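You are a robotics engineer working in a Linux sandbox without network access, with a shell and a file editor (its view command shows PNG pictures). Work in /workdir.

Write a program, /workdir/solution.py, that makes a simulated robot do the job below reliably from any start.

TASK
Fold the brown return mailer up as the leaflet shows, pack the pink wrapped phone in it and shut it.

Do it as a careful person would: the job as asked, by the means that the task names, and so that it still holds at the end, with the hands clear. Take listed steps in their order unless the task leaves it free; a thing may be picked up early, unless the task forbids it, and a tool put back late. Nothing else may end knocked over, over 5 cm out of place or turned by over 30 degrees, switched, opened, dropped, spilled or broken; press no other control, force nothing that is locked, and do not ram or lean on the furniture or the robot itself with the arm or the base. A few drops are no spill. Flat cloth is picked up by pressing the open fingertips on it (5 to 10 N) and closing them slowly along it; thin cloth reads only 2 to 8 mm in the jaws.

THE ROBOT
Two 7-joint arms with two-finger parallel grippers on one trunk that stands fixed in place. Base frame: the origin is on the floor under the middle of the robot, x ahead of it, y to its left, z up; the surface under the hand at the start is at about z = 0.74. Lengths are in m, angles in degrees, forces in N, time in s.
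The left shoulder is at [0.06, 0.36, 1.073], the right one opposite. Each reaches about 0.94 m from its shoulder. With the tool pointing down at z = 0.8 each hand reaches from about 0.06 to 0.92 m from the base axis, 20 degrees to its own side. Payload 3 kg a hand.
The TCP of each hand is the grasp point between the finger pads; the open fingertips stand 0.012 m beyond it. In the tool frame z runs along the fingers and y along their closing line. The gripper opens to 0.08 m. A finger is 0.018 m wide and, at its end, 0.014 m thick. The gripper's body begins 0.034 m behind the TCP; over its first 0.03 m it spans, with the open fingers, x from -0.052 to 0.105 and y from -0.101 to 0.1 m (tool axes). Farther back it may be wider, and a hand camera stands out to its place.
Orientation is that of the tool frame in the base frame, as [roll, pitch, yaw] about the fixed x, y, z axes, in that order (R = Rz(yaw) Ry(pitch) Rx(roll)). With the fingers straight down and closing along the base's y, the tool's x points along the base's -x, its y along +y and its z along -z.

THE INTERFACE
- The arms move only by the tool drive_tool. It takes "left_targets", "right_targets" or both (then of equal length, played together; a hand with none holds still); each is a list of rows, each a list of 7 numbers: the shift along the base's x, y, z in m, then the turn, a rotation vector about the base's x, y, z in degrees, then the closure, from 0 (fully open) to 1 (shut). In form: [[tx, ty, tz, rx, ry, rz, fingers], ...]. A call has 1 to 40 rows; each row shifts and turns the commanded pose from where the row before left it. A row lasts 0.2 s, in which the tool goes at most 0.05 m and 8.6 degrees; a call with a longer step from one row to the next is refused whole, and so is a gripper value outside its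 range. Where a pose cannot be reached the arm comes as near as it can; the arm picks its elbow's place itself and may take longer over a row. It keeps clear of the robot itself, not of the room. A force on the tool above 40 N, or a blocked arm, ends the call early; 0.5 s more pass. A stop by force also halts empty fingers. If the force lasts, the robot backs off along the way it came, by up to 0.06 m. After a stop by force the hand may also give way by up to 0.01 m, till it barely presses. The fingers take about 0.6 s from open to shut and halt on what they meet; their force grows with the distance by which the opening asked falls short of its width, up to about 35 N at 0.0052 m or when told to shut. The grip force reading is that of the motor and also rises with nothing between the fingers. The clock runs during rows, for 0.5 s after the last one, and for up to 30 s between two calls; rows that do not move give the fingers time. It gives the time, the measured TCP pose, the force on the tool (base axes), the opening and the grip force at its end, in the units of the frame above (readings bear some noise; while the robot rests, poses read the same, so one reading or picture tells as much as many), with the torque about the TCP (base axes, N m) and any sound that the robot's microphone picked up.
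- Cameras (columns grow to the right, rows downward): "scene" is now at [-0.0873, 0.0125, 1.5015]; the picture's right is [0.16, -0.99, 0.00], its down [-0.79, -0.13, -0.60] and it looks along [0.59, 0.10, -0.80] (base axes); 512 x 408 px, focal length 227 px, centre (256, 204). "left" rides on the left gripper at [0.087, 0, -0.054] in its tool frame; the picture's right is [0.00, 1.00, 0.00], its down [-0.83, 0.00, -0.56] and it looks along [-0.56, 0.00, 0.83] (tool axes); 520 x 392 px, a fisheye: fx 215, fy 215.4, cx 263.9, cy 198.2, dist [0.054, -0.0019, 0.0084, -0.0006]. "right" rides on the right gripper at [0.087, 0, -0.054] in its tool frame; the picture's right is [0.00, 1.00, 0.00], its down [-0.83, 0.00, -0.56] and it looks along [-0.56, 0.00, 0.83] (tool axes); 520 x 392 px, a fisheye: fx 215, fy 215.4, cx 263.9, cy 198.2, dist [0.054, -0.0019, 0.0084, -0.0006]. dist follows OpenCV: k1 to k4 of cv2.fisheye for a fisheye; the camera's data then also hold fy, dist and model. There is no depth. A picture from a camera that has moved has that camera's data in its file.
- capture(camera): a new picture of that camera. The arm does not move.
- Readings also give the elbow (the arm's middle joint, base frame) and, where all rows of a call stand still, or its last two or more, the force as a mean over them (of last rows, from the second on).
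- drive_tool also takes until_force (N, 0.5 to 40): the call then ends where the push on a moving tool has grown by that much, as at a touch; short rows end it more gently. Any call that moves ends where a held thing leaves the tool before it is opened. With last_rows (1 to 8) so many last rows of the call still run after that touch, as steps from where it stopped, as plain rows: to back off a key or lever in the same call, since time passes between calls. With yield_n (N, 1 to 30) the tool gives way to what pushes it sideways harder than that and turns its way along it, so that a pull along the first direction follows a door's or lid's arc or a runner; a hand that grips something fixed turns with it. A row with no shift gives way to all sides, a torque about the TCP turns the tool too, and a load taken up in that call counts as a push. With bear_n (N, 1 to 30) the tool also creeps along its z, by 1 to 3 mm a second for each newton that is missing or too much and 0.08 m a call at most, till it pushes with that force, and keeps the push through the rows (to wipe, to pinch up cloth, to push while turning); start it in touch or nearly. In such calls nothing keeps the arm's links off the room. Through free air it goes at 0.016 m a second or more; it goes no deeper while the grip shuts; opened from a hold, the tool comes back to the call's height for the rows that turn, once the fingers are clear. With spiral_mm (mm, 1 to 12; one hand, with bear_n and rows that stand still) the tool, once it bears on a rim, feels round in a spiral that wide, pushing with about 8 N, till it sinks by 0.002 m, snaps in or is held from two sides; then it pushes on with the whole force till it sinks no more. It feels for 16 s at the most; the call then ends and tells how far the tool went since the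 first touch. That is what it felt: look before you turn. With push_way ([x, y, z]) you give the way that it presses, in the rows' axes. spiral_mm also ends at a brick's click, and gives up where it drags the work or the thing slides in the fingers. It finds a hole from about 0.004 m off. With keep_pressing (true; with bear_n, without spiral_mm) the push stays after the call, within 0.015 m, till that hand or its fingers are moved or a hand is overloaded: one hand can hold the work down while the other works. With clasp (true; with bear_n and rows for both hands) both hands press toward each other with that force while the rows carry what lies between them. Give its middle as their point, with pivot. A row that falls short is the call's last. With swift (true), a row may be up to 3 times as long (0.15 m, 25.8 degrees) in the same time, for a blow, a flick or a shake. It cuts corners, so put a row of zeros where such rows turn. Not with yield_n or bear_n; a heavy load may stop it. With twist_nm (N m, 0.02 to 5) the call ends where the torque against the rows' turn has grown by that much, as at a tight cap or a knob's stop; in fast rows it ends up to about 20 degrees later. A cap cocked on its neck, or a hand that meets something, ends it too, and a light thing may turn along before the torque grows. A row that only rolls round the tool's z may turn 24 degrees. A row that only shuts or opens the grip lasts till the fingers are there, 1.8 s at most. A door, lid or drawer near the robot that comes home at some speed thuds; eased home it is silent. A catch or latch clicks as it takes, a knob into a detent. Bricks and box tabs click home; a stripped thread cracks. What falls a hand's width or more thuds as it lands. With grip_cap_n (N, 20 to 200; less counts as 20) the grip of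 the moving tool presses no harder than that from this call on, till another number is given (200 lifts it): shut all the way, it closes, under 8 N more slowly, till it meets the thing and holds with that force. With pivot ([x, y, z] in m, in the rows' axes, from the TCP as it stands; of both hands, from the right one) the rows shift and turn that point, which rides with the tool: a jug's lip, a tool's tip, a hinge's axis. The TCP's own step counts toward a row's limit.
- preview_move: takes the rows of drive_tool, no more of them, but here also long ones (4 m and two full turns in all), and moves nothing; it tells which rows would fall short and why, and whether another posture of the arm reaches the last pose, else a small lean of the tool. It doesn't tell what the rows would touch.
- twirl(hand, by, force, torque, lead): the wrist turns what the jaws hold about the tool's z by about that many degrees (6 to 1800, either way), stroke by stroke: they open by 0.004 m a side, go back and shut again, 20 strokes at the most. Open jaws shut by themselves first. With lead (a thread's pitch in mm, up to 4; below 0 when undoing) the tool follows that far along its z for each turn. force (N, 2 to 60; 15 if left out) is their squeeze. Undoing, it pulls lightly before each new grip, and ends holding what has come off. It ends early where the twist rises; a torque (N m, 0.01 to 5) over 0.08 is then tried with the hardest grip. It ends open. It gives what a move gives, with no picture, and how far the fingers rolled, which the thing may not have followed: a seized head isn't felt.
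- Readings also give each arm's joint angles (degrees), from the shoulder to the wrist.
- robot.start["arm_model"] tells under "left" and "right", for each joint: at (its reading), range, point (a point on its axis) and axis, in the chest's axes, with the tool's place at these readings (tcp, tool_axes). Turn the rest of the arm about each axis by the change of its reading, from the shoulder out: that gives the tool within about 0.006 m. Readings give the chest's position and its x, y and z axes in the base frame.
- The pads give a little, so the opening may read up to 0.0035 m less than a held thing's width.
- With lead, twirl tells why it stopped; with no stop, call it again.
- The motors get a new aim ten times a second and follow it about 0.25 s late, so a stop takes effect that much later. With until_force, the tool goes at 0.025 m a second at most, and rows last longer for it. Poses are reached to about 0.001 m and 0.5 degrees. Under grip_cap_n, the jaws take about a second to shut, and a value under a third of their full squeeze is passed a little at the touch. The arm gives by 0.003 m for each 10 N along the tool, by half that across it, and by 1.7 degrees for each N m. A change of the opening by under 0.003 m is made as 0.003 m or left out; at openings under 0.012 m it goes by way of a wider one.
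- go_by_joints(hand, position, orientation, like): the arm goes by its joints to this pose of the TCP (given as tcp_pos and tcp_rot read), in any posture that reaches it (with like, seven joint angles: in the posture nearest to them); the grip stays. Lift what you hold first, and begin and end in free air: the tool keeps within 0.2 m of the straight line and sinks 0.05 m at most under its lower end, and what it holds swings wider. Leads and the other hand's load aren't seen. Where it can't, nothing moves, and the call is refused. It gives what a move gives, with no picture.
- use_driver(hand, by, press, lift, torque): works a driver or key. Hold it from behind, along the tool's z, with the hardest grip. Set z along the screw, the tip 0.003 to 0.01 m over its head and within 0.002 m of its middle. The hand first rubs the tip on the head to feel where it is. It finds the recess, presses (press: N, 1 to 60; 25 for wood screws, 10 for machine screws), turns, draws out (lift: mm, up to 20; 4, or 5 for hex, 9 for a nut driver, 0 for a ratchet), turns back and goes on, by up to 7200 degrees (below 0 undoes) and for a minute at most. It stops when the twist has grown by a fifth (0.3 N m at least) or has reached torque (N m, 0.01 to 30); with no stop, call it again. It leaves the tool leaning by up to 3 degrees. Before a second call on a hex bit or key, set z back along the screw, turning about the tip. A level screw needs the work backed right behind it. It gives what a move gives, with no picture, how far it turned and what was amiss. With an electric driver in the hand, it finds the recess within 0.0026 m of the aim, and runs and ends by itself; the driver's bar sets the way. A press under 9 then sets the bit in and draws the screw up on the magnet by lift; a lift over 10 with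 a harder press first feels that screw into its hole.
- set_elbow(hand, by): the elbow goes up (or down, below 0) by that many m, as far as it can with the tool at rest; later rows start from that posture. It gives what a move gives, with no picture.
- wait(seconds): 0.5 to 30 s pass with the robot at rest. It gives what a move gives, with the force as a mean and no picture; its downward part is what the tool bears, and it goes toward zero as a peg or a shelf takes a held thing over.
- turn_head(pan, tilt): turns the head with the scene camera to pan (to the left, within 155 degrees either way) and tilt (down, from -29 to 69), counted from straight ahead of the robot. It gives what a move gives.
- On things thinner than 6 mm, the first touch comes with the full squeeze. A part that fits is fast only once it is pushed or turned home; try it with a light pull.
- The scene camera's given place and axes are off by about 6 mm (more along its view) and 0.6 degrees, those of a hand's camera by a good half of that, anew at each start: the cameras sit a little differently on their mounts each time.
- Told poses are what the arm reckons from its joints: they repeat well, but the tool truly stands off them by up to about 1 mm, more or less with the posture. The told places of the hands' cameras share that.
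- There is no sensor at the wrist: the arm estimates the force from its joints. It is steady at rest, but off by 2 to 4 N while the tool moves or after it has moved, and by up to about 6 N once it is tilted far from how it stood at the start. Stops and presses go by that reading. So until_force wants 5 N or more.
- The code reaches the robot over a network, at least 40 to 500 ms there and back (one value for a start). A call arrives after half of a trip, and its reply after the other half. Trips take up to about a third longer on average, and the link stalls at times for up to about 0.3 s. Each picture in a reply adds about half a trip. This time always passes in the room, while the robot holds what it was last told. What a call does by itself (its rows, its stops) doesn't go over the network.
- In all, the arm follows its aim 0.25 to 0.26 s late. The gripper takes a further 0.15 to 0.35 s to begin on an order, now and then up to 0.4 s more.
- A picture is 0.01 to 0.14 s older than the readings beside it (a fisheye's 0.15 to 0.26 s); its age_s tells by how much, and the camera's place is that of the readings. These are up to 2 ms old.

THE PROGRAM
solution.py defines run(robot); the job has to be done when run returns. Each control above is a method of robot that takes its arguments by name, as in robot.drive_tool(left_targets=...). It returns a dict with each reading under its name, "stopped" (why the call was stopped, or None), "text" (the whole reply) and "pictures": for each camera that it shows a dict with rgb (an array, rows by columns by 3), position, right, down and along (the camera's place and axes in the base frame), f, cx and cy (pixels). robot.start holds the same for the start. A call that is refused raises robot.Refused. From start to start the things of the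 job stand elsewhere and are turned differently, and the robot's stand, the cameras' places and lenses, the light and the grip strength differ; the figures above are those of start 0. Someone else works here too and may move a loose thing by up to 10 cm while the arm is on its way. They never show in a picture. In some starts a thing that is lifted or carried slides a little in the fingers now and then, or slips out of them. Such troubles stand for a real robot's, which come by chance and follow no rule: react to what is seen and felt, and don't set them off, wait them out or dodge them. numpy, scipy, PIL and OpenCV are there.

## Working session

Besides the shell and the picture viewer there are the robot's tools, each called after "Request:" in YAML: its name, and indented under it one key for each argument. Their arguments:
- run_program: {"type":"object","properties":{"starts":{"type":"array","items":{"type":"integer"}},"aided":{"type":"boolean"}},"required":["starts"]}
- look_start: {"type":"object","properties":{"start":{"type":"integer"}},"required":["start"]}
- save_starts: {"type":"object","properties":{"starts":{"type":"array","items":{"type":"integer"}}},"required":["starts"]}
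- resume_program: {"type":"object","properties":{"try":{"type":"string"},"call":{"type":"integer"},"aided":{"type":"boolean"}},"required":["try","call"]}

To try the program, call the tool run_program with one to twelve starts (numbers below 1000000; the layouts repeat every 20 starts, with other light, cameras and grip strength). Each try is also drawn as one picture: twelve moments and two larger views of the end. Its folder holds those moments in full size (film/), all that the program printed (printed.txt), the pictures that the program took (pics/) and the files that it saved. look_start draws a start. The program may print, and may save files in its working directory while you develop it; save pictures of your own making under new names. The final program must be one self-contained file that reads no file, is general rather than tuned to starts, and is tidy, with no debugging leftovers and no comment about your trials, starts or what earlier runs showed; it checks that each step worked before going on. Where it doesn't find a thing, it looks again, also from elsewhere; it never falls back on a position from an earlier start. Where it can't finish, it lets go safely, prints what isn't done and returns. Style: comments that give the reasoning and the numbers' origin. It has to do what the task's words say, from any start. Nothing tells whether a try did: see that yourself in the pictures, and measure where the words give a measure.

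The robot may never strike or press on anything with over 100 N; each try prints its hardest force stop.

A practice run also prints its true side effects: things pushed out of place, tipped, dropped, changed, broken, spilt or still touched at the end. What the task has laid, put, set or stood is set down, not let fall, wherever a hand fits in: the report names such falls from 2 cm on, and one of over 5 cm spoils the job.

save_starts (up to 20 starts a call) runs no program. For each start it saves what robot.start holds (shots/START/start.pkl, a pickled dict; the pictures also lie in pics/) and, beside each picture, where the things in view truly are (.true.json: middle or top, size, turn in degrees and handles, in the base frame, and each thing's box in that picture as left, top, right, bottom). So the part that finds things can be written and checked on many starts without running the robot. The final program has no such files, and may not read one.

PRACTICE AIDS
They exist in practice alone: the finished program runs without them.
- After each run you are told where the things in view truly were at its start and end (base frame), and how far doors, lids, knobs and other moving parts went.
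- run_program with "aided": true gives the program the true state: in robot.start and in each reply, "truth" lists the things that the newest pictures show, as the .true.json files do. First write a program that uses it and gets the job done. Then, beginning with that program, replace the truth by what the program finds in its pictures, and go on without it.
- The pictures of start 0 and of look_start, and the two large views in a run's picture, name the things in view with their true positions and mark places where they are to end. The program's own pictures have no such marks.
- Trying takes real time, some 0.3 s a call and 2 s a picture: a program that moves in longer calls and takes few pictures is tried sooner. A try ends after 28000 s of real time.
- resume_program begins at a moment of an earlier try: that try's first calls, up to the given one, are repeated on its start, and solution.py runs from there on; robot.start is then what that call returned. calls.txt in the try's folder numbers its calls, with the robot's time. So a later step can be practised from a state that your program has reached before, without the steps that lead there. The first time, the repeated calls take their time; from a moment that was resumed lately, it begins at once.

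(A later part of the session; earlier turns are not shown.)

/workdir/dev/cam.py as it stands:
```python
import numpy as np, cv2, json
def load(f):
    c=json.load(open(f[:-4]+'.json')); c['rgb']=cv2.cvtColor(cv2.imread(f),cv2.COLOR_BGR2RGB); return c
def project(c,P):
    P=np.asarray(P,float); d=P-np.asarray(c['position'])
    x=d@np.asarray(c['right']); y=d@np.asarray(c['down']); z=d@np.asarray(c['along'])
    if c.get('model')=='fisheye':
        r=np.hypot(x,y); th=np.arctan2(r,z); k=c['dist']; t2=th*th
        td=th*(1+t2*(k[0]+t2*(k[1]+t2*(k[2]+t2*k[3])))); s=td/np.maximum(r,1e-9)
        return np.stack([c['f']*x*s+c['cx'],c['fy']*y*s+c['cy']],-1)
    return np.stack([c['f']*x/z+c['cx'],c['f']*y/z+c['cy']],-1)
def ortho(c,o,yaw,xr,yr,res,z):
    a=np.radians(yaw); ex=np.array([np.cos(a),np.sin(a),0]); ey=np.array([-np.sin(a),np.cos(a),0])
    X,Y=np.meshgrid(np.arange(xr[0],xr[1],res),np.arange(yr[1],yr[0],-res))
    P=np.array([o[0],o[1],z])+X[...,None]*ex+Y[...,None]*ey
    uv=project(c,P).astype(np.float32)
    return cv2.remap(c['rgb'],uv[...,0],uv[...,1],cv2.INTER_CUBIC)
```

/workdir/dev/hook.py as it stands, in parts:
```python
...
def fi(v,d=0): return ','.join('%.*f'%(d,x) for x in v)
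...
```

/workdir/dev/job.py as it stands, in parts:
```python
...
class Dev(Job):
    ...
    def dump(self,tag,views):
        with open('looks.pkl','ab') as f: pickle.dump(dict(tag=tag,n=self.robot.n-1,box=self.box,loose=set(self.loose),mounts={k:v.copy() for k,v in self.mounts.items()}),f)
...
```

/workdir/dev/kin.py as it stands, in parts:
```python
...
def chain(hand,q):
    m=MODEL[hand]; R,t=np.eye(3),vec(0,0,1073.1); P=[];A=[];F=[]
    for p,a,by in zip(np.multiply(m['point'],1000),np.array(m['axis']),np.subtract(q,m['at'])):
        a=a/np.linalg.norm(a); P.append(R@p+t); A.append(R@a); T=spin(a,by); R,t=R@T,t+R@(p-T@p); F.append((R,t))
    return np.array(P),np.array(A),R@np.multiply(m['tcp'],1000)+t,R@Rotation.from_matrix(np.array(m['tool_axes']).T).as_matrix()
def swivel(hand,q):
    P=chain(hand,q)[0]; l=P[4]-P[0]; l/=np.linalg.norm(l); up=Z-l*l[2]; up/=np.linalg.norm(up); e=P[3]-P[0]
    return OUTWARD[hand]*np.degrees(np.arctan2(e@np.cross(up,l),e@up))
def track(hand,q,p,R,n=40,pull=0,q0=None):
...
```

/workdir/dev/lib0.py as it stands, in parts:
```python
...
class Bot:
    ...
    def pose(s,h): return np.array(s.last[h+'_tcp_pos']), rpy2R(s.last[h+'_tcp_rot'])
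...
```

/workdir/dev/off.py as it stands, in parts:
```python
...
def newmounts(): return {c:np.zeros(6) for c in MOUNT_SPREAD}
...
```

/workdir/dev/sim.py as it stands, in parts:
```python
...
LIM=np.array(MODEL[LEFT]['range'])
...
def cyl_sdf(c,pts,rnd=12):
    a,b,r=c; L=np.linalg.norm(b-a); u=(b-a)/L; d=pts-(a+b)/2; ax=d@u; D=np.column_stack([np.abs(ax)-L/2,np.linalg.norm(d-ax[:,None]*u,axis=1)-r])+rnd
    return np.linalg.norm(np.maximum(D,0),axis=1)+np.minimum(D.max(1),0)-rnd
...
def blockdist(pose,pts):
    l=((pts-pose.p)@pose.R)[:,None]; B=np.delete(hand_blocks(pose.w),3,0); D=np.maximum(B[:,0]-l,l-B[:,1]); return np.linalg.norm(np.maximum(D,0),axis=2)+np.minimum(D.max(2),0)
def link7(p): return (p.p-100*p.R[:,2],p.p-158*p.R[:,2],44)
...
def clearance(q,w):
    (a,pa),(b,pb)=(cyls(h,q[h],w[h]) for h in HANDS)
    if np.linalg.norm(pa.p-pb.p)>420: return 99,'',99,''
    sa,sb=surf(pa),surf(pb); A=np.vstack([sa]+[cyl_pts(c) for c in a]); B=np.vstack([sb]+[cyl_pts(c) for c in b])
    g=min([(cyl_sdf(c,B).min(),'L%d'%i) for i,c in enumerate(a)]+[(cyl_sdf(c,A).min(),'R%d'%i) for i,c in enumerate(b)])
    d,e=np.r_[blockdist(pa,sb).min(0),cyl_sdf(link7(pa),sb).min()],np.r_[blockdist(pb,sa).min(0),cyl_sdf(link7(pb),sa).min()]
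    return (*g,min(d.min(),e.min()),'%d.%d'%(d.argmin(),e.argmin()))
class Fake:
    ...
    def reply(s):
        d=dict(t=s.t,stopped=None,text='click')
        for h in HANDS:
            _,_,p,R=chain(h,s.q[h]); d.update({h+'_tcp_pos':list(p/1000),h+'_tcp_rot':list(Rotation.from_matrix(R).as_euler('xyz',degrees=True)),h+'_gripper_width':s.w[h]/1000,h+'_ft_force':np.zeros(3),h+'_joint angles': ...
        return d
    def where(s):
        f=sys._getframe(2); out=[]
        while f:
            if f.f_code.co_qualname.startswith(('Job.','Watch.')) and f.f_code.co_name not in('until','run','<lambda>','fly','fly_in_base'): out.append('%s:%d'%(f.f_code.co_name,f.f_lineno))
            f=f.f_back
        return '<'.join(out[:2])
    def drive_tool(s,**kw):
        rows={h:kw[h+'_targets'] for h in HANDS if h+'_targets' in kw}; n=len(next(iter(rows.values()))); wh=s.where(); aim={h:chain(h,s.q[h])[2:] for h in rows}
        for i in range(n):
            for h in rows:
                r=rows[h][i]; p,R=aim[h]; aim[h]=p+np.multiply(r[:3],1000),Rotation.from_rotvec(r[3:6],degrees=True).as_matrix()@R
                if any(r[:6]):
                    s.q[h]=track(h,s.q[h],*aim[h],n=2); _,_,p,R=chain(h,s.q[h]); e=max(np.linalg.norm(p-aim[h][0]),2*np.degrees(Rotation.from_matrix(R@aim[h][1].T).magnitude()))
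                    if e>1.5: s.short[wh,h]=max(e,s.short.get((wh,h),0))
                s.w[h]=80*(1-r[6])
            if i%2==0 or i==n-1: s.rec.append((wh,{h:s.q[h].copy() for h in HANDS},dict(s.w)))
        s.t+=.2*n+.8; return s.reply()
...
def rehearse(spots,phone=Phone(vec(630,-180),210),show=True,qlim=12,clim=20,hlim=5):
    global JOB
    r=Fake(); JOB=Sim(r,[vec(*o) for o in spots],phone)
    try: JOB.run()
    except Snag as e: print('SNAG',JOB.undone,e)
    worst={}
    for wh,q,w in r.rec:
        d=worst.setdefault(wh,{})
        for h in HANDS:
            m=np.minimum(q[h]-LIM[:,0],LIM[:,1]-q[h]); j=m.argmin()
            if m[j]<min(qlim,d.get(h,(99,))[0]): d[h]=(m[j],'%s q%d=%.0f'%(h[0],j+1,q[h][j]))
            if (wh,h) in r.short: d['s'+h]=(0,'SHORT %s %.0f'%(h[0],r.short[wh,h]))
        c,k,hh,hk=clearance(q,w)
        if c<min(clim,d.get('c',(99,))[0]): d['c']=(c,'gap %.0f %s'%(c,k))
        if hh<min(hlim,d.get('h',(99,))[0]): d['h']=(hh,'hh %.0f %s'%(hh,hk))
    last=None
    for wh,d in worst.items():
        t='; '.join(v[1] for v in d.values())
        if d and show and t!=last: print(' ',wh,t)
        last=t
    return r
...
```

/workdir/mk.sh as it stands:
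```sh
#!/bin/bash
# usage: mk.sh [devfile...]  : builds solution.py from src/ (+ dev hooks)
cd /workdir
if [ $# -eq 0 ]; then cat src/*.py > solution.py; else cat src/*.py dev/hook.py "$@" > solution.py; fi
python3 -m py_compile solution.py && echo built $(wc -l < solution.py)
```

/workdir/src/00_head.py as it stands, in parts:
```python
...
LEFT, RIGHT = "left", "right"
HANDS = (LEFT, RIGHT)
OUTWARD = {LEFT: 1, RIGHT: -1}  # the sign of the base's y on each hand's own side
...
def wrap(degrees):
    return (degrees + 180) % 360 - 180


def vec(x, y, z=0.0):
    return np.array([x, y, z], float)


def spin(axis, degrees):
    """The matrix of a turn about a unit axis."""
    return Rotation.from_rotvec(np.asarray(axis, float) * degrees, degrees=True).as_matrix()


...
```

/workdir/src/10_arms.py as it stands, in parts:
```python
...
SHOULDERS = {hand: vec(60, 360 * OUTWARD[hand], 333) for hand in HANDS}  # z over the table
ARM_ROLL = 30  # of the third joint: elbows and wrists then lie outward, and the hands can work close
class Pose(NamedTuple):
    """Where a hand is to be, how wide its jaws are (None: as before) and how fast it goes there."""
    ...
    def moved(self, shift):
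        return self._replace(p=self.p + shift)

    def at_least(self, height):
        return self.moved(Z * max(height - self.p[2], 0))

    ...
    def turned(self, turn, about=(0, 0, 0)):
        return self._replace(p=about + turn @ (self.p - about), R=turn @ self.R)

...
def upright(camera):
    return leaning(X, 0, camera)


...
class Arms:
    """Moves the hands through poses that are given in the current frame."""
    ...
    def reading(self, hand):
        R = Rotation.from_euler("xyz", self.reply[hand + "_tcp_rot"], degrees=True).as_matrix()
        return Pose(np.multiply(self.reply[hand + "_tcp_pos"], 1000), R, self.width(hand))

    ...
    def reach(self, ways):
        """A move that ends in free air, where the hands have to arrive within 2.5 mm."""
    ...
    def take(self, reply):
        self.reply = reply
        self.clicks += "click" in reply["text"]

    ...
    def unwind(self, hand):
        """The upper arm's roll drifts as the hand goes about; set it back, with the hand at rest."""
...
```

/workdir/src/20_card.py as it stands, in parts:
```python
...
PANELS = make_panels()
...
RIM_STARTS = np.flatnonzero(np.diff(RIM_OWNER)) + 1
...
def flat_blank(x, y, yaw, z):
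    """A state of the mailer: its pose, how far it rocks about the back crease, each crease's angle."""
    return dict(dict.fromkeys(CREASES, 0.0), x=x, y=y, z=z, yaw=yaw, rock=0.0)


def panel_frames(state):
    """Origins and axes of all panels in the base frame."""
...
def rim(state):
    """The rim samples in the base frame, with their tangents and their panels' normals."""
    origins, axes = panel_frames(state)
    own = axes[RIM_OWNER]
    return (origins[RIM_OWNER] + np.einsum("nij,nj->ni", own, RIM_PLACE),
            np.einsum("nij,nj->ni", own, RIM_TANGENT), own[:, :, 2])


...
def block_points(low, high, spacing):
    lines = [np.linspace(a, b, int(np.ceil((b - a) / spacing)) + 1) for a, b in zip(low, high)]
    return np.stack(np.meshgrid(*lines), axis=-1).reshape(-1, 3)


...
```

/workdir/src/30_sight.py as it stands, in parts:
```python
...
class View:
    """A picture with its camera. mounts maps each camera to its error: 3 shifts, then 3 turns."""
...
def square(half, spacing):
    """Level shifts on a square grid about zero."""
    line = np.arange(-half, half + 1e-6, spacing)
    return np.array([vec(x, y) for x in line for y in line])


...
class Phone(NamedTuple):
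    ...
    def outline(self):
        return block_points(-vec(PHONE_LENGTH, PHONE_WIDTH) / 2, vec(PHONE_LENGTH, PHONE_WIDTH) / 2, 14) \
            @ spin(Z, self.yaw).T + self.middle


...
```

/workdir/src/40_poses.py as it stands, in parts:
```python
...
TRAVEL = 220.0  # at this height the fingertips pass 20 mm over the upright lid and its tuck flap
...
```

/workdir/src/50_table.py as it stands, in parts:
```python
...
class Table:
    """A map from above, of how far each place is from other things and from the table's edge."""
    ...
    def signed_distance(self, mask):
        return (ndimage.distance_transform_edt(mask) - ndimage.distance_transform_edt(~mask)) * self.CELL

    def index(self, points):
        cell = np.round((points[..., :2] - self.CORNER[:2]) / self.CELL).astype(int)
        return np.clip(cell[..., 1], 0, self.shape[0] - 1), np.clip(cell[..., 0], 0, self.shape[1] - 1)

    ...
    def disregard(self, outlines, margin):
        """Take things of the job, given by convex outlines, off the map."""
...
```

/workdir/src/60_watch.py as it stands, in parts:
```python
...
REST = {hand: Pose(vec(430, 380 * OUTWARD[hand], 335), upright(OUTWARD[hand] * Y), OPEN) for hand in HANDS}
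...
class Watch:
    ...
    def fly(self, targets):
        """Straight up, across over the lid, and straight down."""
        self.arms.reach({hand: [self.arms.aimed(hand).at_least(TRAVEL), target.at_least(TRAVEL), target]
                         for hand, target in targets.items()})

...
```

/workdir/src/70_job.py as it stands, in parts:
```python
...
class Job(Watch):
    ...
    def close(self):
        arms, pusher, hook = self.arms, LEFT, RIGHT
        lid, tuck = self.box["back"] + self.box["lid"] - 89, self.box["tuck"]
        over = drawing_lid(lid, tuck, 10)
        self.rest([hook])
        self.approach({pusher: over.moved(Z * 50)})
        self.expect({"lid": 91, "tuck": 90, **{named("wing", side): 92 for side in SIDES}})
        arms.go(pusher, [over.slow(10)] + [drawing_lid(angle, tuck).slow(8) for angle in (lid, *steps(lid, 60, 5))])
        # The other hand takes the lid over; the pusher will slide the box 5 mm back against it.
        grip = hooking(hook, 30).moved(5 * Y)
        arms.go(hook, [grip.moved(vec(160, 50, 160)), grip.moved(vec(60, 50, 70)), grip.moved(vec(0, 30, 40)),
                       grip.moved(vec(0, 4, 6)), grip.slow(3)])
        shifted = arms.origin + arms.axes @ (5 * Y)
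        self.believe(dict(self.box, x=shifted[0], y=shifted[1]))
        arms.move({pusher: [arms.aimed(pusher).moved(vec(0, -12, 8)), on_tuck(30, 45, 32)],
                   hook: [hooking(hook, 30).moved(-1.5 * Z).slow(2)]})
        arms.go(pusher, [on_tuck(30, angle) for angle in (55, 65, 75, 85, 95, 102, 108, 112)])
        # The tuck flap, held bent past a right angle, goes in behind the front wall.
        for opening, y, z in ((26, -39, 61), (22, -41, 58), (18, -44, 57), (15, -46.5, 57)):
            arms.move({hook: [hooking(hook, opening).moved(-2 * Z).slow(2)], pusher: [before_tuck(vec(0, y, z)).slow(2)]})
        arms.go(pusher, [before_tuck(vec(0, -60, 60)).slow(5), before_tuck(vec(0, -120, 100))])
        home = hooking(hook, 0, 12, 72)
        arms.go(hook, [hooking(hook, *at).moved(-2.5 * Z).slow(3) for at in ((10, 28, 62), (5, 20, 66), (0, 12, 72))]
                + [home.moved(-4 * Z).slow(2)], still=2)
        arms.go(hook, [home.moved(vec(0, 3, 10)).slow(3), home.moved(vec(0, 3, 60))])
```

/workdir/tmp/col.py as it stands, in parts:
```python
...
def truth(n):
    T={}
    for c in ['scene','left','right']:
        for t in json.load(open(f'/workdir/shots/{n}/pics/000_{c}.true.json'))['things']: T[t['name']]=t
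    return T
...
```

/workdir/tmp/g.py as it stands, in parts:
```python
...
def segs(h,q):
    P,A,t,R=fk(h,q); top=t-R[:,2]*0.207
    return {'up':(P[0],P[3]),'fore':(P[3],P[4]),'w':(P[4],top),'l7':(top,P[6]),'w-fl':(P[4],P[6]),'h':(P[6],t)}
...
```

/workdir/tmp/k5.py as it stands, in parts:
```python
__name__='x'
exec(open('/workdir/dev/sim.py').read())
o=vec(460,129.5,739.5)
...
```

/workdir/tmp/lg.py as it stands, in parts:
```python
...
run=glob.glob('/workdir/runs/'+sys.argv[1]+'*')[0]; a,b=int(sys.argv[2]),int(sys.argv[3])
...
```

```bash
cd /workdir; cat > dev/sim2.py <<'E'
# per-step posture study: records each step's poses in the box frame from its approach on
__name__='x'
exec(open('/workdir/dev/sim.py').read())
class Rec(Fake):
    def __init__(s):
        s.P={h:(vec(500,300*OUTWARD[h],1040),upright(-X)) for h in HANDS}; s.w={h:80. for h in HANDS}; s.t=0; s.segs=[]; s.on=False; s.start=dict(s.reply())
    def reply(s):
        d=dict(t=s.t,stopped=None,text='click')
        for h in HANDS: d.update({h+'_tcp_pos':list(s.P[h][0]/1000),h+'_tcp_rot':list(Rotation.from_matrix(s.P[h][1]).as_euler('xyz',degrees=True)),h+'_gripper_width':s.w[h]/1000,h+'_ft_force':np.zeros(3),h+'_joint angles':[0,0,ARM_ROLL,0,0,0,0]})
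        return d
    def drive_tool(s,**kw):
        rows={h:kw[h+'_targets'] for h in HANDS if h+'_targets' in kw}; wh=s.where()
        for i in range(len(next(iter(rows.values())))):
            for h in rows:
                r=rows[h][i]; p,R=s.P[h]; s.P[h]=p+np.multiply(r[:3],1000),Rotation.from_rotvec(r[3:6],degrees=True).as_matrix()@R; s.w[h]=80*(1-r[6])
            if s.on: s.segs[-1][1].append((wh,dict(s.P),dict(s.w)))
        return s.reply()
class Sim2(Sim):
    def look(s): s.robot.on=False; super().look()
    def approach(s,t):
        s.fly({h:p.at_least(TRAVEL) for h,p in t.items()}); r=s.robot; r.segs.append((sys._getframe(1).f_code.co_name,[('start',dict(r.P),dict(r.w))])); r.on=True; s.fly(t)
def record(spots,phone=Phone(vec(630,-180),210)):
    global JOB
    r=Rec(); JOB=Sim2(r,[vec(*o) for o in spots],phone); JOB.run(); return r.segs
def solve(hand,p,R,sw):
    a=p-SHOULDERS[hand]; inward=-OUTWARD[hand]*np.degrees(np.arctan2(a[1],a[0])); best=None
    def res(q):
        _,_,pc,Rc=chain(hand,q); return np.r_[pc-p,200*(Rc-R).ravel(),3*wrap(swivel(hand,q)-sw)]
    for g in ([inward,10,0,140,0,40,0],[inward,10,0,140,0,40,-120],[inward,10,0,140,80,40,-120],[inward,10,0,140,-80,40,60]):
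        o=least_squares(res,g,bounds=LIM.T,max_nfev=40)
        sc=(o.cost>1,np.abs(o.x[[0,2,4]]-[inward,0,0]).sum())
        if best is None or sc<best[0]: best=sc,o.x
    return None if best[0][0] else best[1]
def flow(hand,seg,sw):
    q=solve(hand,*seg[0][1][hand],sw)
    if q is None: return None
    Q=[]; err=0; last=None
    for wh,P,w in seg:
        p,R=P[hand]
        if last is None or np.abs(p-last[0]).max()>1e-6 or np.abs(R-last[1]).max()>1e-6:
            q=track(hand,q,p,R,n=1); _,_,pc,Rc=chain(hand,q); err=max(err,np.linalg.norm(pc-p),2*np.degrees(Rotation.from_matrix(Rc@R.T).magnitude()))
        last=p,R; Q.append(q)
    Q=np.array(Q); M=np.minimum(Q-LIM[:,0],LIM[:,1]-Q).min(0); M[3]*=2
    return Q,('%d@%.0f'%(M.argmin()+1,M.min()) if M.min()<20 else 'ok')+('!%.0f'%err if err>2 else '')
def gaps(seg,QL,QR):
    g=h=(99,'')
    for i in range(0,len(seg),3):
        c=clearance({LEFT:QL[i],RIGHT:QR[i]},seg[i][2]); g=min(g,(c[0],c[1]+' '+seg[i][0].split('<')[0])); h=min(h,(c[2],c[3]+' '+seg[i][0].split('<')[0]))
    return g,h
def study(spots,names,sws=(-10,5,20,35),pairs=None):
    for name,seg in record(spots):
        if not any(name.startswith(n) for n in names): continue
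        F={h:{sw:flow(h,seg,sw) for sw in sws} for h in HANDS}
        print(name,'L',*[F[LEFT][s] and F[LEFT][s][1] for s in sws],'| R',*[F[RIGHT][s] and F[RIGHT][s][1] for s in sws],end=' | gap ')
        for a,b in pairs or zip(sws,sws):
            if F[LEFT][a] and F[RIGHT][b]: g,h=gaps(seg,F[LEFT][a][0],F[RIGHT][b][0]); print('%.0f%s'%(g[0],g[1][:2]),end=' ')
            else: print('-',end=' ')
        print('hh %.0f %s'%h,flush=True)
E
cat > tmp/k6.py <<'E'
exec(open('/workdir/dev/sim2.py').read())
for o in eval(sys.argv[1]):
    print(o); study([o,o,o],sys.argv[2:])
E
(python3 tmp/k6.py "[(440,110),(500,110)]" '' > tmp/o1.txt &  python3 tmp/k6.py "[(440,20),(500,20)]" '' > tmp/o2.txt; wait); cat tmp/o1.txt tmp/o2.txt
```

```text
(440, 110)
(440, 20)Traceback (most recent call last):
  File "/workdir/tmp/k6.py", line 3, in <module>
    print(o); study([o,o,o],sys.argv[2:])
              ~~~~~^^^^^^^^^^^^^^^^^^^^^^
  File "<string>", line 51, in study
  File "<string>", line 24, in record
  File "<string>", line 1347, in run
  File "<string>", line 1372, in until
  File "<string>", line 65, in plan
  File "<string>", line 19, in look
  File "<string>", line 66, in look
  File "<string>", line 1188, in look_out
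  File "<string>", line 249, in unwind
KeyError: 'arm_model'
Traceback (most recent call last):
  File "/workdir/tmp/k6.py", line 3, in <module>
    print(o); study([o,o,o],sys.argv[2:])
              ~~~~~^^^^^^^^^^^^^^^^^^^^^^
  File "<string>", line 51, in study
  File "<string>", line 24, in record
  File "<string>", line 1347, in run
  File "<string>", line 1372, in until
  File "<string>", line 65, in plan
  File "<string>", line 19, in look
  File "<string>", line 66, in look
  File "<string>", line 1188, in look_out
  File "<string>", line 249, in unwind
KeyError: 'arm_model'
```

```bash
cd /workdir; sed -i 's/s.start=dict(s.reply())$/s.start=dict(s.reply(),arm_model=MODEL)/' dev/sim2.py; export OMP_NUM_THREADS=1; time (python3 tmp/k6.py "[(440,110),(500,110)]" '' > tmp/o1.txt &  python3 tmp/k6.py "[(440,20),(500,20)]" '' > tmp/o2.txt; wait); cat tmp/o1.txt tmp/o2.txt
```

```text
(440, 110)
raise_front L ok ok 1@1 1@1 | R ok ok ok ok | gap -44L0 -16L0 12L3 12L3 hh 10 2.2 raise_front:1531
raise_back L ok ok ok 1@1 | R ok 7@1 7@1 7@1 | gap 17R3 17R3 17R3 17R3 hh 7 1.2 raise_back:1559
turn L ok ok ok ok | R ok ok ok ok | gap 99 99 99 99 hh 99 
fold_ears L 4@15 4@16 ok!19 1@19 | R 7@1!6 6@18 6@14 1@1 | gap 67L3 56R0 -22L0 67L3 hh 9 0.1 fold_ears:1594
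fold_ears L 6@1!33 6@1!33 6@1!33 7@1!17 | R ok ok ok ok | gap 46L0 67L3 62L0 67L3 hh 9 0.0 fold_ears:1594
fold_side L 4@18 4@13 4@9 1@9 | R ok ok 1@4 1@1 | gap -6L0 -14L0 -34R0 11L3 hh 6 2.0 roll_over:1651
fold_side L ok ok ok 1@1 | R ok!3 ok 1@1 1@1 | gap 11R3 -44R0 -7L0 11R3 hh 6 0.2 roll_over:1661
pack L 4@15 4@11 4@7 4@5 | R ok ok 1@1 1@1 | gap -26L0 -25L0 -11L0 19R3 hh 10 2.2 lay_phone:1463
fold_wing L ok ok ok ok | R ok ok ok ok | gap 27R3 27R3 27R3 27R3 hh 18 2.2 fold_wing:1712
fold_wing L ok ok ok ok | R ok ok ok ok | gap 26L3 26L3 26L3 26L3 hh 12 2.2 fold_tuck:1727
close L 4@5 7@1!86 7@1!32 7@1 | R ok ok ok ok | gap 18L3 18L3 18L3 18L3 hh 3 2.1 close:1746
(500, 110)
raise_front L ok!5 ok 1@1 1@7 | R ok ok ok ok | gap -20R0 -16L0 12L3 12L3 hh 10 2.2 raise_front:1531
raise_back L ok ok 1@1 1@1 | R ok 7@1 7@1 7@1 | gap 17R3 17R3 17R3 17R3 hh 7 1.2 raise_back:1559
turn L ok ok ok ok | R ok ok ok ok | gap 99 99 99 99 hh 99 
fold_ears L ok ok 1@4 ok | R 7@1!15 ok 1@1 1@1 | gap 67L3 -20R0 67L3 67L3 hh 9 0.1 fold_ears:1594
fold_ears L 6@1 6@1 5@16!4 7@2 | R ok ok ok ok | gap 63R0 67L3 47R3 67L3 hh 9 0.0 fold_ears:1594
fold_side L ok ok 1@8 1@13 | R ok ok 1@1!44 1@1!44 | gap 8L0 -44L0 11L3 11L3 hh 6 2.0 roll_over:1651
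fold_side L ok ok 1@1 1@1 | R ok ok ok ok | gap -27L0 11R3 11R3 11R3 hh 6 0.2 roll_over:1661
pack L ok ok ok ok | R ok ok ok ok | gap -28L0 -2R3 -6R3 19R3 hh 10 2.2 lay_phone:1463
fold_wing L ok ok ok ok | R ok ok ok ok | gap 27R3 27R3 27R3 27R3 hh 18 2.2 fold_wing:1712
fold_wing L ok ok ok ok | R ok ok ok ok | gap 26L3 26L3 26L3 26L3 hh 12 2.2 fold_tuck:1727
close L 4@16 7@1!56 7@1!31 7@1 | R ok ok ok ok | gap 18L3 18L3 18L3 18L3 hh 2 2.1 close:1746
(440, 20)
raise_front L ok ok 1@1 1@1 | R ok ok ok ok | gap -17R0 -16L0 12L3 12L3 hh 10 2.2 raise_front:1531
raise_back L ok ok ok 1@1!2 | R 7@1 7@3 1@1!91 1@1!91 | gap 17R3 17R3 5R3 5R3 hh -1 1.2 raise_back:1559
turn L ok ok 1@16 1@19 | R ok ok ok ok | gap 99 99 99 99 hh 99 
fold_ears L ok ok 1@1!9 1@10 | R 7@1!47 6@6 6@1 1@1!6 | gap 67L3 41R0 58R0 67L3 hh 9 0.0 fold_ears:1594
fold_ears L 6@1!9 6@2 6@1 1@1 | R ok ok 1@1 1@6 | gap 67L3 15L0 67L3 67L3 hh 9 0.0 fold_ears:1594
fold_side L ok ok 1@1!11 1@1 | R ok ok 1@20 1@1 | gap 3L0 -26L0 11L3 11L3 hh 6 2.0 roll_over:1651
fold_side L ok ok 1@1 1@1 | R ok ok 1@1!20 1@1 | gap -20R0 -43R0 11R3 11R3 hh 6 0.2 roll_over:1661
pack L ok 4@19 4@9 1@7 | R 4@16 4@8 1@1!17 1@1 | gap 4R3 -5R3 17R3 19R3 hh 10 2.2 lay_phone:1463
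fold_wing L ok ok ok ok | R ok ok ok ok | gap 27R3 27R3 27R3 27R3 hh 18 2.2 fold_wing:1712
fold_wing L ok ok ok ok | R ok ok ok ok | gap 26L3 26L3 26L3 26L3 hh 12 2.2 fold_tuck:1727
close L ok 7@1!20 7@1!26 7@1!36 | R ok ok ok ok | gap 18L3 18L3 18L3 18L3 hh 3 2.1 close:1746
(500, 20)
raise_front L ok ok ok ok | R ok ok ok ok | gap -42R0 12L3 12L3 12L3 hh 10 2.2 raise_front:1531
raise_back L ok ok 1@1 1@1 | R 3@19!2 ok 1@1!36 1@1!36 | gap 17R3 17R3 17R3 17R3 hh 7 1.2 raise_back:1559
turn L ok ok ok ok | R ok ok ok ok | gap 99 99 99 99 hh 99 
fold_ears L 3@9 1@1!8 ok ok | R 7@1!6 6@11 6@3!23 7@2 | gap 36L0 67L3 20R0 67L3 hh 9 0.0 fold_ears:1594
fold_ears L 7@1!15 6@7 6@2!15 7@3 | R ok ok ok ok | gap 38R0 67L3 37L0 67L3 hh 9 0.0 fold_ears:1594
fold_side L ok ok 1@1 1@1 | R ok ok 1@16 1@1 | gap -34R1 -45R0 11L3 11L3 hh 6 2.0 roll_over:1651
fold_side L ok ok 1@1 1@1 | R ok ok 1@1 1@1 | gap 11R3 -45R0 11R3 11R3 hh 6 0.2 roll_over:1661
pack L ok ok 1@11 1@11 | R ok 1@1 1@1 1@1 | gap -46L0 -8L0 19R3 19R3 hh 10 2.2 lay_phone:1463
fold_wing L ok ok ok ok | R ok ok ok ok | gap 27R3 27R3 27R3 27R3 hh 18 2.2 fold_wing:1712
fold_wing L ok ok ok ok | R ok ok ok ok | gap 26L3 26L3 26L3 26L3 hh 12 2.2 fold_tuck:1727
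close L ok 7@1 7@1!2 7@1!6 | R ok ok ok ok | gap 18L3 18L3 18L3 10R1 hh 3 2.1 close:1746
real	0m55.372s
user	1m49.819s
sys	0m0.072s
```

```bash
cd /workdir; python3 - <<'E'
s=open('dev/sim2.py').read()
s=s.replace("3*wrap(swivel(hand,q)-sw)]","3*(q[2]-sw)]").replace("([inward,10,0,140,0,40,0],[inward,10,0,140,0,40,-120],[inward,10,0,140,80,40,-120],[inward,10,0,140,-80,40,60])","([inward-sw,0,sw,140,0,40,0],[inward-sw,0,sw,140,0,40,-120],[inward-sw,0,sw,140,80,40,-120],[inward-sw,0,sw,140,-80,40,60])").replace("[inward,0,0]).sum()","[inward-sw,sw,0]).sum()").replace("sws=(-10,5,20,35)","sws=(-20,0,20,40,60,80)")
open('dev/sim2.py','w').write(s)
E
export OMP_NUM_THREADS=1; time (python3 tmp/k6.py "[(440,110),(500,110)]" raise fold_e fold_s pack close > tmp/o1.txt &  python3 tmp/k6.py "[(440,20),(500,20)]" raise fold_e fold_s pack close > tmp/o2.txt; wait); cat tmp/o1.txt tmp/o2.txt | cut -d'h' -f1
```

```text
(440, 110)
raise_front L ok ok ok ok ok None | R ok ok ok ok ok ok | gap -16L0 -16L0 -16L0 -11L0 11L0 - 
raise_back L ok ok ok ok ok None | R 7@11 7@1 7@1 7@1 7@1 7@1 | gap 17R3 17R3 17R3 -8R2 17R3 - 
fold_ears L 4@16 4@14 4@15 4@16!2 3@1!7 None | R 6@18 6@18 7@1 7@1!5 7@1!84 None | gap 57R0 67L3 67L3 67L3 0L0 - 
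fold_ears L 6@1!33 6@1!33 6@1!33 7@1!6 4@20 None | R ok ok ok ok ok ok | gap 26R0 67L3 67L3 67L3 30R3 - 
fold_side L 4@12 4@15 4@18 ok ok None | R ok ok ok ok ok None | gap -19L1 -2L0 -6L0 -9L0 -34L1 - 
fold_side L ok ok ok ok ok None | R ok ok ok ok ok ok | gap -45R0 -37L0 1R0 11R3 -8L0 - 
pack L 4@10 4@13 4@14 4@16 4@18 None | R ok ok ok ok ok ok | gap 1R3 3R3 5R3 8L0 -2R3 - 
close L 7@1!45 7@1!77 7@1!49 7@1!51 7@1!61 7@1!32 | R ok ok ok ok!2 None None | gap 18L3 18L3 18L3 14R2 - - 
(500, 110)
raise_front L ok ok ok ok ok ok!5 | R ok ok ok ok ok ok | gap -16L0 -16L0 -12L0 1L0 12L3 12L3 
raise_back L ok ok ok ok ok None | R 7@19 7@8 7@1 7@1 7@1 7@1 | gap 17R3 17R3 17R3 17R3 17R3 - 
fold_ears L ok ok ok ok ok ok | R ok ok ok 7@1 7@1!39 3@1 | gap 39R0 67L3 67L3 67L3 67L3 -15L1 
fold_ears L 6@1 6@2 6@1 7@1 3@1 None | R ok ok ok ok ok ok | gap 7R0 67L3 67L3 67L3 48R3 - 
fold_side L ok ok ok ok ok!3 None | R ok ok ok ok ok ok!3 | gap -26L0 -9L0 2L0 3R0 -44R0 - 
fold_side L ok ok ok ok ok None | R ok ok ok ok ok ok | gap -44R0 -34L0 4R0 11R3 11R3 - 
pack L ok ok ok ok ok!42 None | R ok ok ok ok ok ok | gap -2R3 -2R3 -3R3 -6R3 -12R3 - 
close L 6@14 7@1!42 7@1!52 7@1!34 7@1!30 7@1 | R ok ok ok ok!31 None None | gap 18L3 18L3 18L3 18L3 - - 
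(440, 20)
raise_front L ok ok ok ok ok ok | R ok ok ok ok ok ok | gap -16L0 -16L0 -13L0 4L0 12L3 -16L0 
raise_back L ok ok ok ok ok None | R 7@1 7@1 7@1 7@1 ok!9 3@20 | gap 17R3 17R3 17R3 6L2 17R3 - 
fold_ears L ok ok ok ok ok!5 ok | R 6@5 6@7 6@2 7@1 3@13 None | gap 33L0 67L3 67L3 67L3 35L3 - 
fold_ears L 6@1 6@3 6@1 7@2 4@19 None | R ok ok ok ok ok 3@13 | gap 32R0 67L3 67L3 67L3 38R3 - 
fold_side L ok ok ok ok ok!9 None | R ok ok ok ok 3@14 None | gap -34L0 -6L0 3L0 -45L0 -41R0 - 
fold_side L ok ok ok ok ok None | R ok ok ok ok ok None | gap -43R0 -31R0 -13R0 -14L0 -13R0 - 
pack L 4@19 ok ok ok 6@8 None | R 4@7 4@7 4@10 4@13 4@17 None | gap -5R3 -0L0 1R3 7R3 -8L0 - 
close L 7@1 7@1 7@1!18 7@1!22 7@1!26 7@1!44 | R ok ok ok ok!8 None None | gap 18L3 18L3 18L3 18L3 - - 
(500, 20)
raise_front L ok ok ok ok ok ok | R ok ok ok ok ok ok | gap -15L0 -12L0 -2L0 12L3 12L3 12L3 
raise_back L ok ok ok ok ok None | R 7@3 7@1 7@1 7@1 7@1 3@19 | gap 17R3 17R3 17R3 17R3 17R3 - 
fold_ears L ok ok ok ok ok ok | R 6@11 6@12 6@9 7@1!6 7@2!4 None | gap 30R0 67L3 67L3 67L3 67L3 - 
fold_ears L 6@7 6@8 6@5 7@1!3 3@1!3 None | R ok ok ok ok ok ok | gap 18R0 67L3 67L3 67L3 48R3 - 
fold_side L ok ok ok ok ok None | R ok ok ok ok ok None | gap -42L0 -32L0 -20R0 9R0 -12L0 - 
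fold_side L ok ok ok ok ok None | R ok ok ok ok ok ok | gap -45L0 -42R0 -31L0 4R0 11R3 - 
pack L ok ok ok ok ok ok | R ok ok ok ok ok ok | gap -7R3 -8R3 -8R3 -8R3 -13L0 -14R3 
close L ok 7@1 7@1 7@1 7@1!4 7@1 | R ok ok ok ok None None | gap 18L3 18L3 18L3 18L3 - - 
real	0m48.302s
user	1m35.293s
sys	0m0.115s
```

```bash
cd /workdir; cat tmp/p1.py; ls shots/0 shots/0/pics 2>/dev/null; ls start0/pics pics | head
```

```text
exec(open('/workdir/dev/off.py').read())
import pickle
sys.path.insert(0,'tmp'); sys.path.insert(0,'dev')
from col import truth
ims=[]
for n in map(int,sys.argv[1:]):
    S=pickle.load(open(f'shots/{n}/start.pkl','rb')); M=newmounts(); T=truth(n); t0=time.time()
    hands={h:Pose(np.multiply(S[h+'_tcp_pos'],1000),Rotation.from_euler('xyz',S[h+'_tcp_rot'],degrees=True).as_matrix(),80) for h in HANDS}
    V=[View(c,S['pictures'][c],hands,M) for c in ('scene',LEFT,RIGHT)]
    tb=Table(V,740.3)
    cells=tb.cells.reshape(*tb.shape,3)[::2,::2][tb.things[::2,::2]]; cells=cells[V[0].sample(V[0].evidence,V[0].pixels(cells+Z*740)[None])[0]>0]
    s=search(V[:1],flat_blank(0,0,0,740.3),cells,np.arange(-180,180,6)); s=search(V,s,square(15,5),np.arange(-6,7,3))
    f=fit(V,s,dict(x=20,y=20,z=.5,yaw=5),(10,7,5,3,3,3),True); s=f.state
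    m=T['brown return mailer']; ph=find_phone(V,740.3); tp=T['pink wrapped phone']
    print(n,'blank',fi([s['x']-1000*m['centre'][0],s['y']-1000*m['centre'][1],wrap(s['yaw']-m['yaw'])]),'%.2f'%f.support(),'phone',ph and fi([*(ph.middle[:2]-np.multiply(tp['centre'][:2],1000)),wrap(2*(ph.yaw-tp['yaw']))/2]),end=' ')
    if ph is None: ph=Phone(vec(*np.multiply(tp['centre'][:2],1000)),tp['yaw'])
    tb=Table(V,740.3); tb.disregard(np.split(rim(s)[0],RIM_STARTS),10); tb.disregard([ph.outline()],20)
    N=[wall_needs(),side_needs(),lid_needs()]; sp=[tb.best_spot(nd,l) for nd,l in zip(N,(vec(440,110),vec(440,110),vec(410,50)))]
    print(*['(%s %d)'%(fi(p[:2]),tb.margin(nd,p[None])[0]) for nd,p in zip(N,sp)],end=' ')
    cage,st,way=plan_slide(tb,s,sp[0])
    sw=[BLANK@spin(Z,w[2]).T+vec(*w[:2]) for w in way]+[p[p[:,2]<35]+o for p,o in((nd.points(),o) for nd,o in zip(N[:2],sp))]
    sw=np.vstack(sw); gap=tb.distance_from(sw)[tb.index(ph.outline())].min()
    pk=plan_parking(tb,ph,sw) if gap<20 else ph
    print('cage',cage,len(st),fi(st[-1]),len(way),'gap %d'%gap,'park',fi(pk.middle[:2]),int(pk.yaw),'t%.0f'%(time.time()-t0))
    im=np.full((*tb.shape,3),60,np.uint8); im[tb.top]=(160,110,60); im[tb.things]=190; im[tb.headroom<0]=255
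    im[tb.index(sw)]=(0,160,0); im[tb.index(rim(s)[0])]=(0,220,255); im[tb.index(ph.outline())]=(255,0,255); im[tb.index(pk.outline())]=(0,0,255)
    im=np.ascontiguousarray(im.transpose(1,0,2)[::-1,::-1][45:215,20:290]); cv2.putText(im,str(n),(3,14),0,0.5,(0,255,255),1); ims.append(im)
while len(ims)%5: ims.append(ims[0]*0)
cv2.imwrite('tmp/b.png',np.vstack([np.hstack(ims[i:i+5]) for i in range(0,len(ims),5)]))
shots/0:
pics
start.pkl

shots/0/pics:
000_left.json
000_left.png
000_left.true.json
000_right.json
000_right.png
000_right.true.json
000_scene.json
000_scene.png
000_scene.true.json
pics:

start0/pics:
000_left.json
000_left.png
000_right.json
000_right.png
000_scene.json
000_scene.png
```

```bash
cd /workdir; cat > tmp/p2.py <<'E'
exec(open('/workdir/dev/off.py').read())
sys.path.insert(0,'tmp'); sys.path.insert(0,'dev')
from col import truth
out={}
for n in range(20):
    S=pickle.load(open(f'shots/{n}/start.pkl','rb')); M=newmounts(); T=truth(n)
    hands={h:Pose(np.multiply(S[h+'_tcp_pos'],1000),Rotation.from_euler('xyz',S[h+'_tcp_rot'],degrees=True).as_matrix(),80) for h in HANDS}
    V=[View(c,S['pictures'][c],hands,M) for c in ('scene',LEFT,RIGHT)]
    m=T['brown return mailer']; tp=T['pink wrapped phone']; s=flat_blank(*np.multiply(m['centre'][:2],1000),m['yaw'],740.3)
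    ph=Phone(vec(*np.multiply(tp['centre'][:2],1000)),tp['yaw'])
    tb=Table(V,740.3); tb.disregard(np.split(rim(s)[0],RIM_STARTS),16); tb.disregard([ph.outline()],24)
    out[n]=(tb.top,tb.things,s,tuple(ph))
pickle.dump(out,open('tmp/tables.pkl','wb'))
E
python3 tmp/p2.py; cat >> dev/off.py <<'E'
def mktable(top,things):
    tb=Table.__new__(Table); tb.top,tb.things,tb.shape=top,things.copy(),top.shape; tb.cells=block_points(tb.CORNER,tb.FAR_CORNER,tb.CELL).reshape(*tb.shape,3); tb.inside=tb.signed_distance(tb.top); tb.disregard([vec(0,-750)[None]],1); return tb
E
cat > tmp/p3.py <<'E'
exec(open('/workdir/dev/off.py').read())
ims=[]
for n,(top,things,s,ph) in pickle.load(open('tmp/tables.pkl','rb')).items():
    tb=mktable(top,things); ph=Phone(*ph)
    im=np.full((*tb.shape,3),60,np.uint8); im[tb.top]=(160,110,60); im[tb.things]=190; im[tb.headroom<0]=255
    im[tb.index(rim(s)[0])]=(0,220,255); im[tb.index(ph.outline())]=(255,0,255)
    for x in range(200,901,100): im[tb.index(np.array([vec(x,y) for y in range(-600,700,100)]))]=(0,0,255)
    im[tb.index(vec(500,0)+square(5,5))]=(0,0,255)
    im=np.ascontiguousarray(im.transpose(1,0,2)[::-1,::-1][45:215,20:290]); cv2.putText(im,str(n),(3,14),0,0.5,(0,255,255),1); ims.append(im)
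cv2.imwrite('tmp/b.png',np.vstack([np.hstack(ims[i:i+5]) for i in range(0,len(ims),5)]))
E
python3 tmp/p3.py
```

```text
(no output)
```

View /workdir/tmp/b.png

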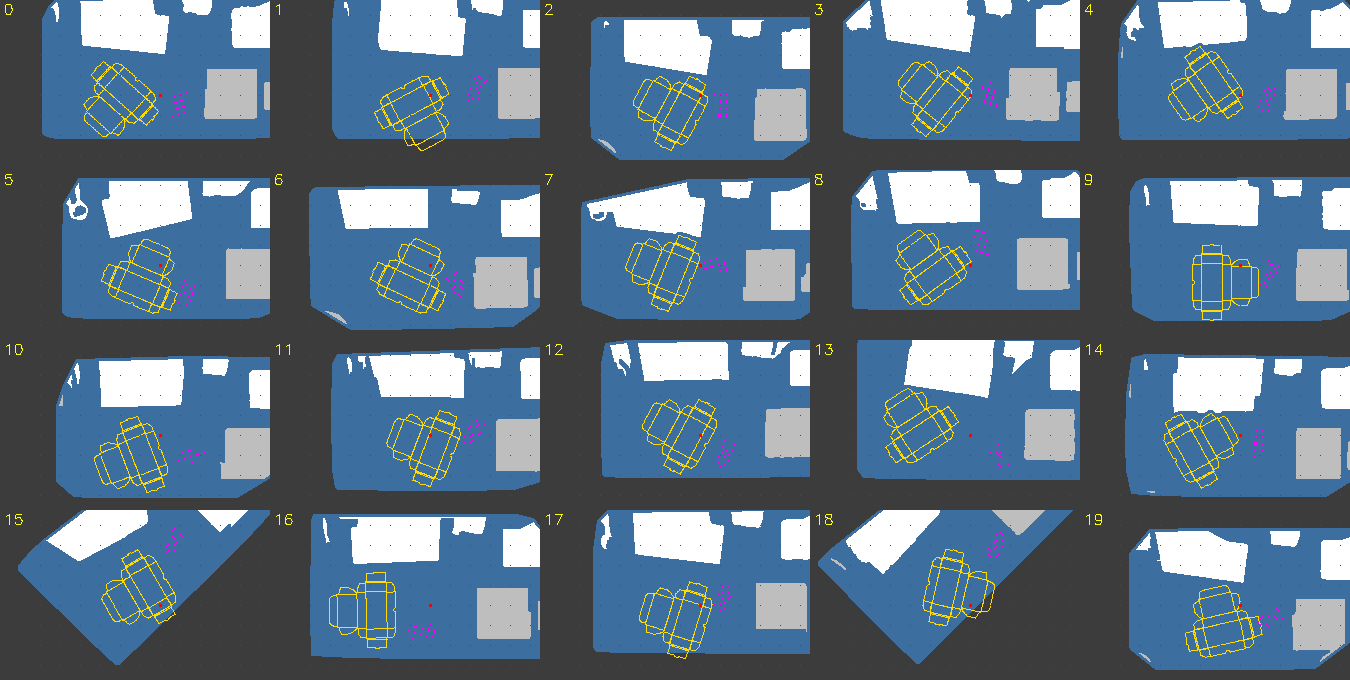

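```bash
cd /workdir; cat > tmp/k7.py <<'E'
exec(open('/workdir/dev/sim2.py').read())
BIG=LIM+[-60,60]
def allsol(hand,pose,sw):
    def res(q):
        _,_,pc,Rc=chain(hand,q); return np.r_[pc-pose.p,200*(Rc-pose.R).ravel(),3*wrap(swivel(hand,q)-sw)]
    out=[]
    for g in ([30-sw,25,sw,140,0,-10,30],[30-sw,25,sw,140,-110,30,120],[30-sw,25,sw,140,90,30,-60],[30-sw,25,sw,140,-170,30,-170]):
        o=least_squares(res,g,max_nfev=60)
        if o.cost<1 and not any(np.abs(wrap(o.x-x)).max()<1 for x in out): out.append(o.x)
    return out
def show(name,hand,pose,o,yaw=-90):
    p=pose.turned(spin(Z,yaw)).moved(vec(*o,740)); print(name,hand,o)
    for sw in (-30,-15,0,15,30,45):
        print('  %3d'%sw,*['%-30s m%3.0f'%(fi(q),np.minimum(q-LIM[:,0],LIM[:,1]-q).min()) for q in allsol(hand,p,sw)],sep=' | ')
if len(sys.argv)>1: exec(sys.argv[1])
E
python3 tmp/k7.py "
for o in((450,80),):
    show('ear',LEFT,past_ear(-1,1,-28,16),o); show('ear',RIGHT,past_ear(1,1,-28,16),o)
for o in((440,80),):
    show('push',LEFT,on_tuck(30,45),o);show('push',RIGHT,on_tuck(30,45),o)
"
```

```text
ear left (450, 80)
  -30 | 70,39,-46,154,-21,-30,58       m  3 | 86,42,-46,137,137,10,-84       m 27
  -15 | 55,32,-25,155,6,-29,30         m  4 | 57,31,-30,131,-173,2,206       m-87
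    0 | 33,30,-0,153,30,-31,4          m  2 | 17,24,-0,137,-135,11,151       m-32
   15 | 10,34,24,150,46,-38,-17        m -5 | -19,27,33,141,-126,23,131      m-12
   30 | -7,42,42,147,54,-47,-33        m-14 | -40,38,52,144,-124,34,119      m -0
   45 | -20,54,54,144,56,-57,-45       m-24 | -53,50,62,146,-125,46,110      m  9
ear right (450, 80)
  -30 | 82,41,-47,134,-58,-10,107      m 12 | 95,48,-39,128,89,2,-20         m 35
  -15 | 62,33,-28,128,-90,3,130        m-11 | 72,43,-22,112,140,-14,-84      m 19
    0 | 56,39,-0,122,93,-23,-41        m 10 | 35,29,-0,129,-96,16,128        m -9
   15 | 35,42,22,122,85,-35,-42        m -2 | 8,33,28,130,-102,28,125        m -6
   30 | 18,49,39,121,79,-47,-46        m-14 | -12,42,47,131,-107,40,121      m -2
   45 | 6,59,52,120,73,-59,-51         m-26 | -23,53,60,132,-112,53,116      m  3
push left (440, 80)
  -30 | 126,35,-56,152,88,1,-11        m 22 | 110,33,-66,137,-140,-12,-165   m 21
  -15 | 101,26,-35,142,118,-13,-49     m 20 | 104,17,-65,152,-89,4,132       m-13
    0 | 67,20,-0,148,90,-26,-26        m  7 | 40,7,-0,152,-94,17,131         m-12
   15 | 30,25,36,147,85,-39,-28        m -6 | -26,16,65,153,-99,31,128       m -9
   30 | 9,36,55,147,81,-52,-31         m-19 | -38,31,77,154,-103,44,125      m -6
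   45 | -1,49,65,146,76,-65,-35        m-32 | -43,45,81,154,-107,58,122      m -3
push right (440, 80)
  -30 | 119,37,-54,138,16,9,58         m 36 | 100,47,-43,101,-172,-30,-116   m -8
  -15 | 88,41,-23,102,157,-31,-90      m  2 | 95,25,-38,136,-43,14,102       m 17
    0 | 71,38,-0,106,131,-36,-69       m -3 | 56,20,-0,133,-66,25,117        m  2
   15 | 52,40,23,109,112,-45,-56       m-12 | 20,25,37,131,-79,38,122        m -3
   30 | 36,47,42,111,99,-56,-50        m-23 | 1,36,58,131,-88,50,124         m -5
   45 | 25,57,56,111,89,-67,-49        m-34 | -8,49,69,131,-96,63,123        m -4
```

```bash
cd /workdir; cat >> dev/sim.py <<'E'
def card_gap(pose,state,names):
    O,A=panel_frames(dict(state,x=0,y=0,z=0,yaw=0)); out=[]
    for n in names:
        i=list(PANELS).index(n); c=np.array(PANELS[n].outline,np.float32); g=block_points(vec(*c.min(0)),vec(*c.max(0)),3)
        g=g[[cv2.pointPolygonTest(c,(float(u),float(v)),False)>=0 for u,v,_ in g]]@A[i].T+O[i]
        d=np.r_[blockdist(pose,g).min(0),cyl_sdf(link7(pose),g).min()]-1.5; out.append((d.min(),n,d.argmin()))
    return min(out)
E
python3 tmp/k7.py "
st=dict(flat_blank(0,0,0,0),back=83,front=82)
for lean in (10,14,18,22,28):
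  for height in (27,22):
    def pe(side,out,inward):
        point = vec(side * (EAR_CREASE + out), (HALF_WIDTH + 0.15 * height - inward), height)
        return one_finger(point, leaning(-Y, lean, -Y), OPEN, -side * X, back=True, corner=-HALF_FINGER)
    print(lean,height,*['%.0f %s %d |'%card_gap(pe(1,*at),st,['lid','wing +1','back']) for at in((34,20),(0,24),(-18,25),(-28,16),(-31,8))])
"; sed -i 's/arms, pusher, hook = self.arms, LEFT, RIGHT/arms, pusher, hook = self.arms, RIGHT, LEFT/' src/70_job.py; export OMP_NUM_THREADS=1; python3 - <<'E'
exec(open('/workdir/dev/sim2.py').read())
for o in[(410,50),(410,120),(410,180),(450,50),(450,120),(490,50),(490,120)]:
    print(o,end=' '); study([o,o,o],['close'],sws=(-40,-20,0,20),pairs=[(0,-40),(0,-20),(0,0),(20,-20)])
E
```

```text
10 27 12 wing +1 0 | 10 wing +1 2 | -2 wing +1 2 | -9 wing +1 2 | -14 wing +1 2 |
10 22 12 wing +1 0 | 10 wing +1 2 | -2 wing +1 2 | -9 wing +1 2 | -14 wing +1 2 |
14 27 16 wing +1 0 | 10 wing +1 2 | 2 wing +1 2 | -6 wing +1 2 | -11 wing +1 2 |
14 22 16 wing +1 0 | 10 wing +1 2 | 2 wing +1 2 | -6 wing +1 2 | -11 wing +1 2 |
18 27 20 wing +1 0 | 12 wing +1 2 | 6 wing +1 2 | -2 wing +1 2 | -8 wing +1 2 |
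18 22 21 wing +1 0 | 12 wing +1 2 | 7 wing +1 2 | -2 wing +1 2 | -8 wing +1 2 |
22 27 25 lid 0 | 15 wing +1 2 | 11 wing +1 2 | 2 wing +1 2 | -4 wing +1 2 |
22 22 25 wing +1 0 | 15 wing +1 2 | 11 wing +1 2 | 2 wing +1 2 | -4 wing +1 2 |
28 27 31 lid 0 | 20 wing +1 2 | 18 wing +1 2 | 9 wing +1 2 | 2 wing +1 2 |
28 22 31 lid 0 | 20 wing +1 2 | 19 wing +1 2 | 10 wing +1 2 | 2 wing +1 2 |
(410, 50) close L ok ok ok ok | R ok 7@9 7@1 7@1 | gap 18R3 18R3 18R3 18R3 hh 2 1.2 close:1746
(410, 120) close L ok ok ok ok | R ok ok 7@5 7@1 | gap 18R3 18R3 18R3 18R3 hh 3 1.2 close:1746
(410, 180) close L ok ok ok ok | R ok ok 7@12 7@3 | gap 18R3 18R3 18R3 18R3 hh 2 1.2 close:1746
(450, 50) close L ok ok ok ok | R ok ok 7@2 7@1 | gap 18R3 18R3 18R3 18R3 hh 2 1.2 close:1746
(450, 120) close L ok ok ok ok | R ok ok 7@11 7@3 | gap 18R3 18R3 18R3 18R3 hh 3 1.2 close:1746
(490, 50) close L ok!14 ok!8 ok!7 ok!7 | R ok ok 7@9 7@1 | gap 18R3 18R3 18R3 18R3 hh 2 1.2 close:1746
(490, 120) close L ok ok ok ok | R ok ok 7@18 7@7 | gap 18R3 18R3 18R3 18R3 hh 2 1.2 close:1746
```

```bash
cd /workdir; cat > dev/t7.py <<'E'
def run(robot):
    global ARM_ROLL
    a=Arms(robot); m=robot.start['arm_model']
    def sw(hand):
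        q=np.array(a.reply[hand+'_joint angles']); M=m[hand]; w=np.array(M['point'][4])
        for p,ax,by in reversed(list(zip(M['point'],M['axis'],q-M['at']))[:4]): w=p+spin(ax,by)@(w-p)
        S=np.array(M['point'][0]); l=w-S; l/=np.linalg.norm(l); up=Z-l*l[2]; up/=np.linalg.norm(up); e=np.array(a.reply[hand+'_elbow'])-S-Z*1.0731
        return 'sw%.0f q3=%.0f'%(OUTWARD[hand]*np.degrees(np.arctan2(e@np.cross(up,l),e@up)),q[2])
    for hand in HANDS:
        s=OUTWARD[hand]
        for ARM_ROLL in (-40,-10,10):
            a.reach({hand:[Pose(vec(520,s*220,130),upright(s*Y),80)]}); a.unwind(hand); out=[sw(hand)]
            for by in (-0.03,0.2,-0.03,0.2):
                p=a.reading(hand).p; t=a.reply['t']; a.take(robot.set_elbow(hand=hand,by=by)); out.append('%s d%.1f t%.1f'%(sw(hand),np.linalg.norm(a.reading(hand).p-p),a.reply['t']-t))
            print(hand,*out,sep=' | ')
        a.reach({hand:[REST[hand]]})
E
./mk.sh dev/t7.py
```

```text
built 1810
```

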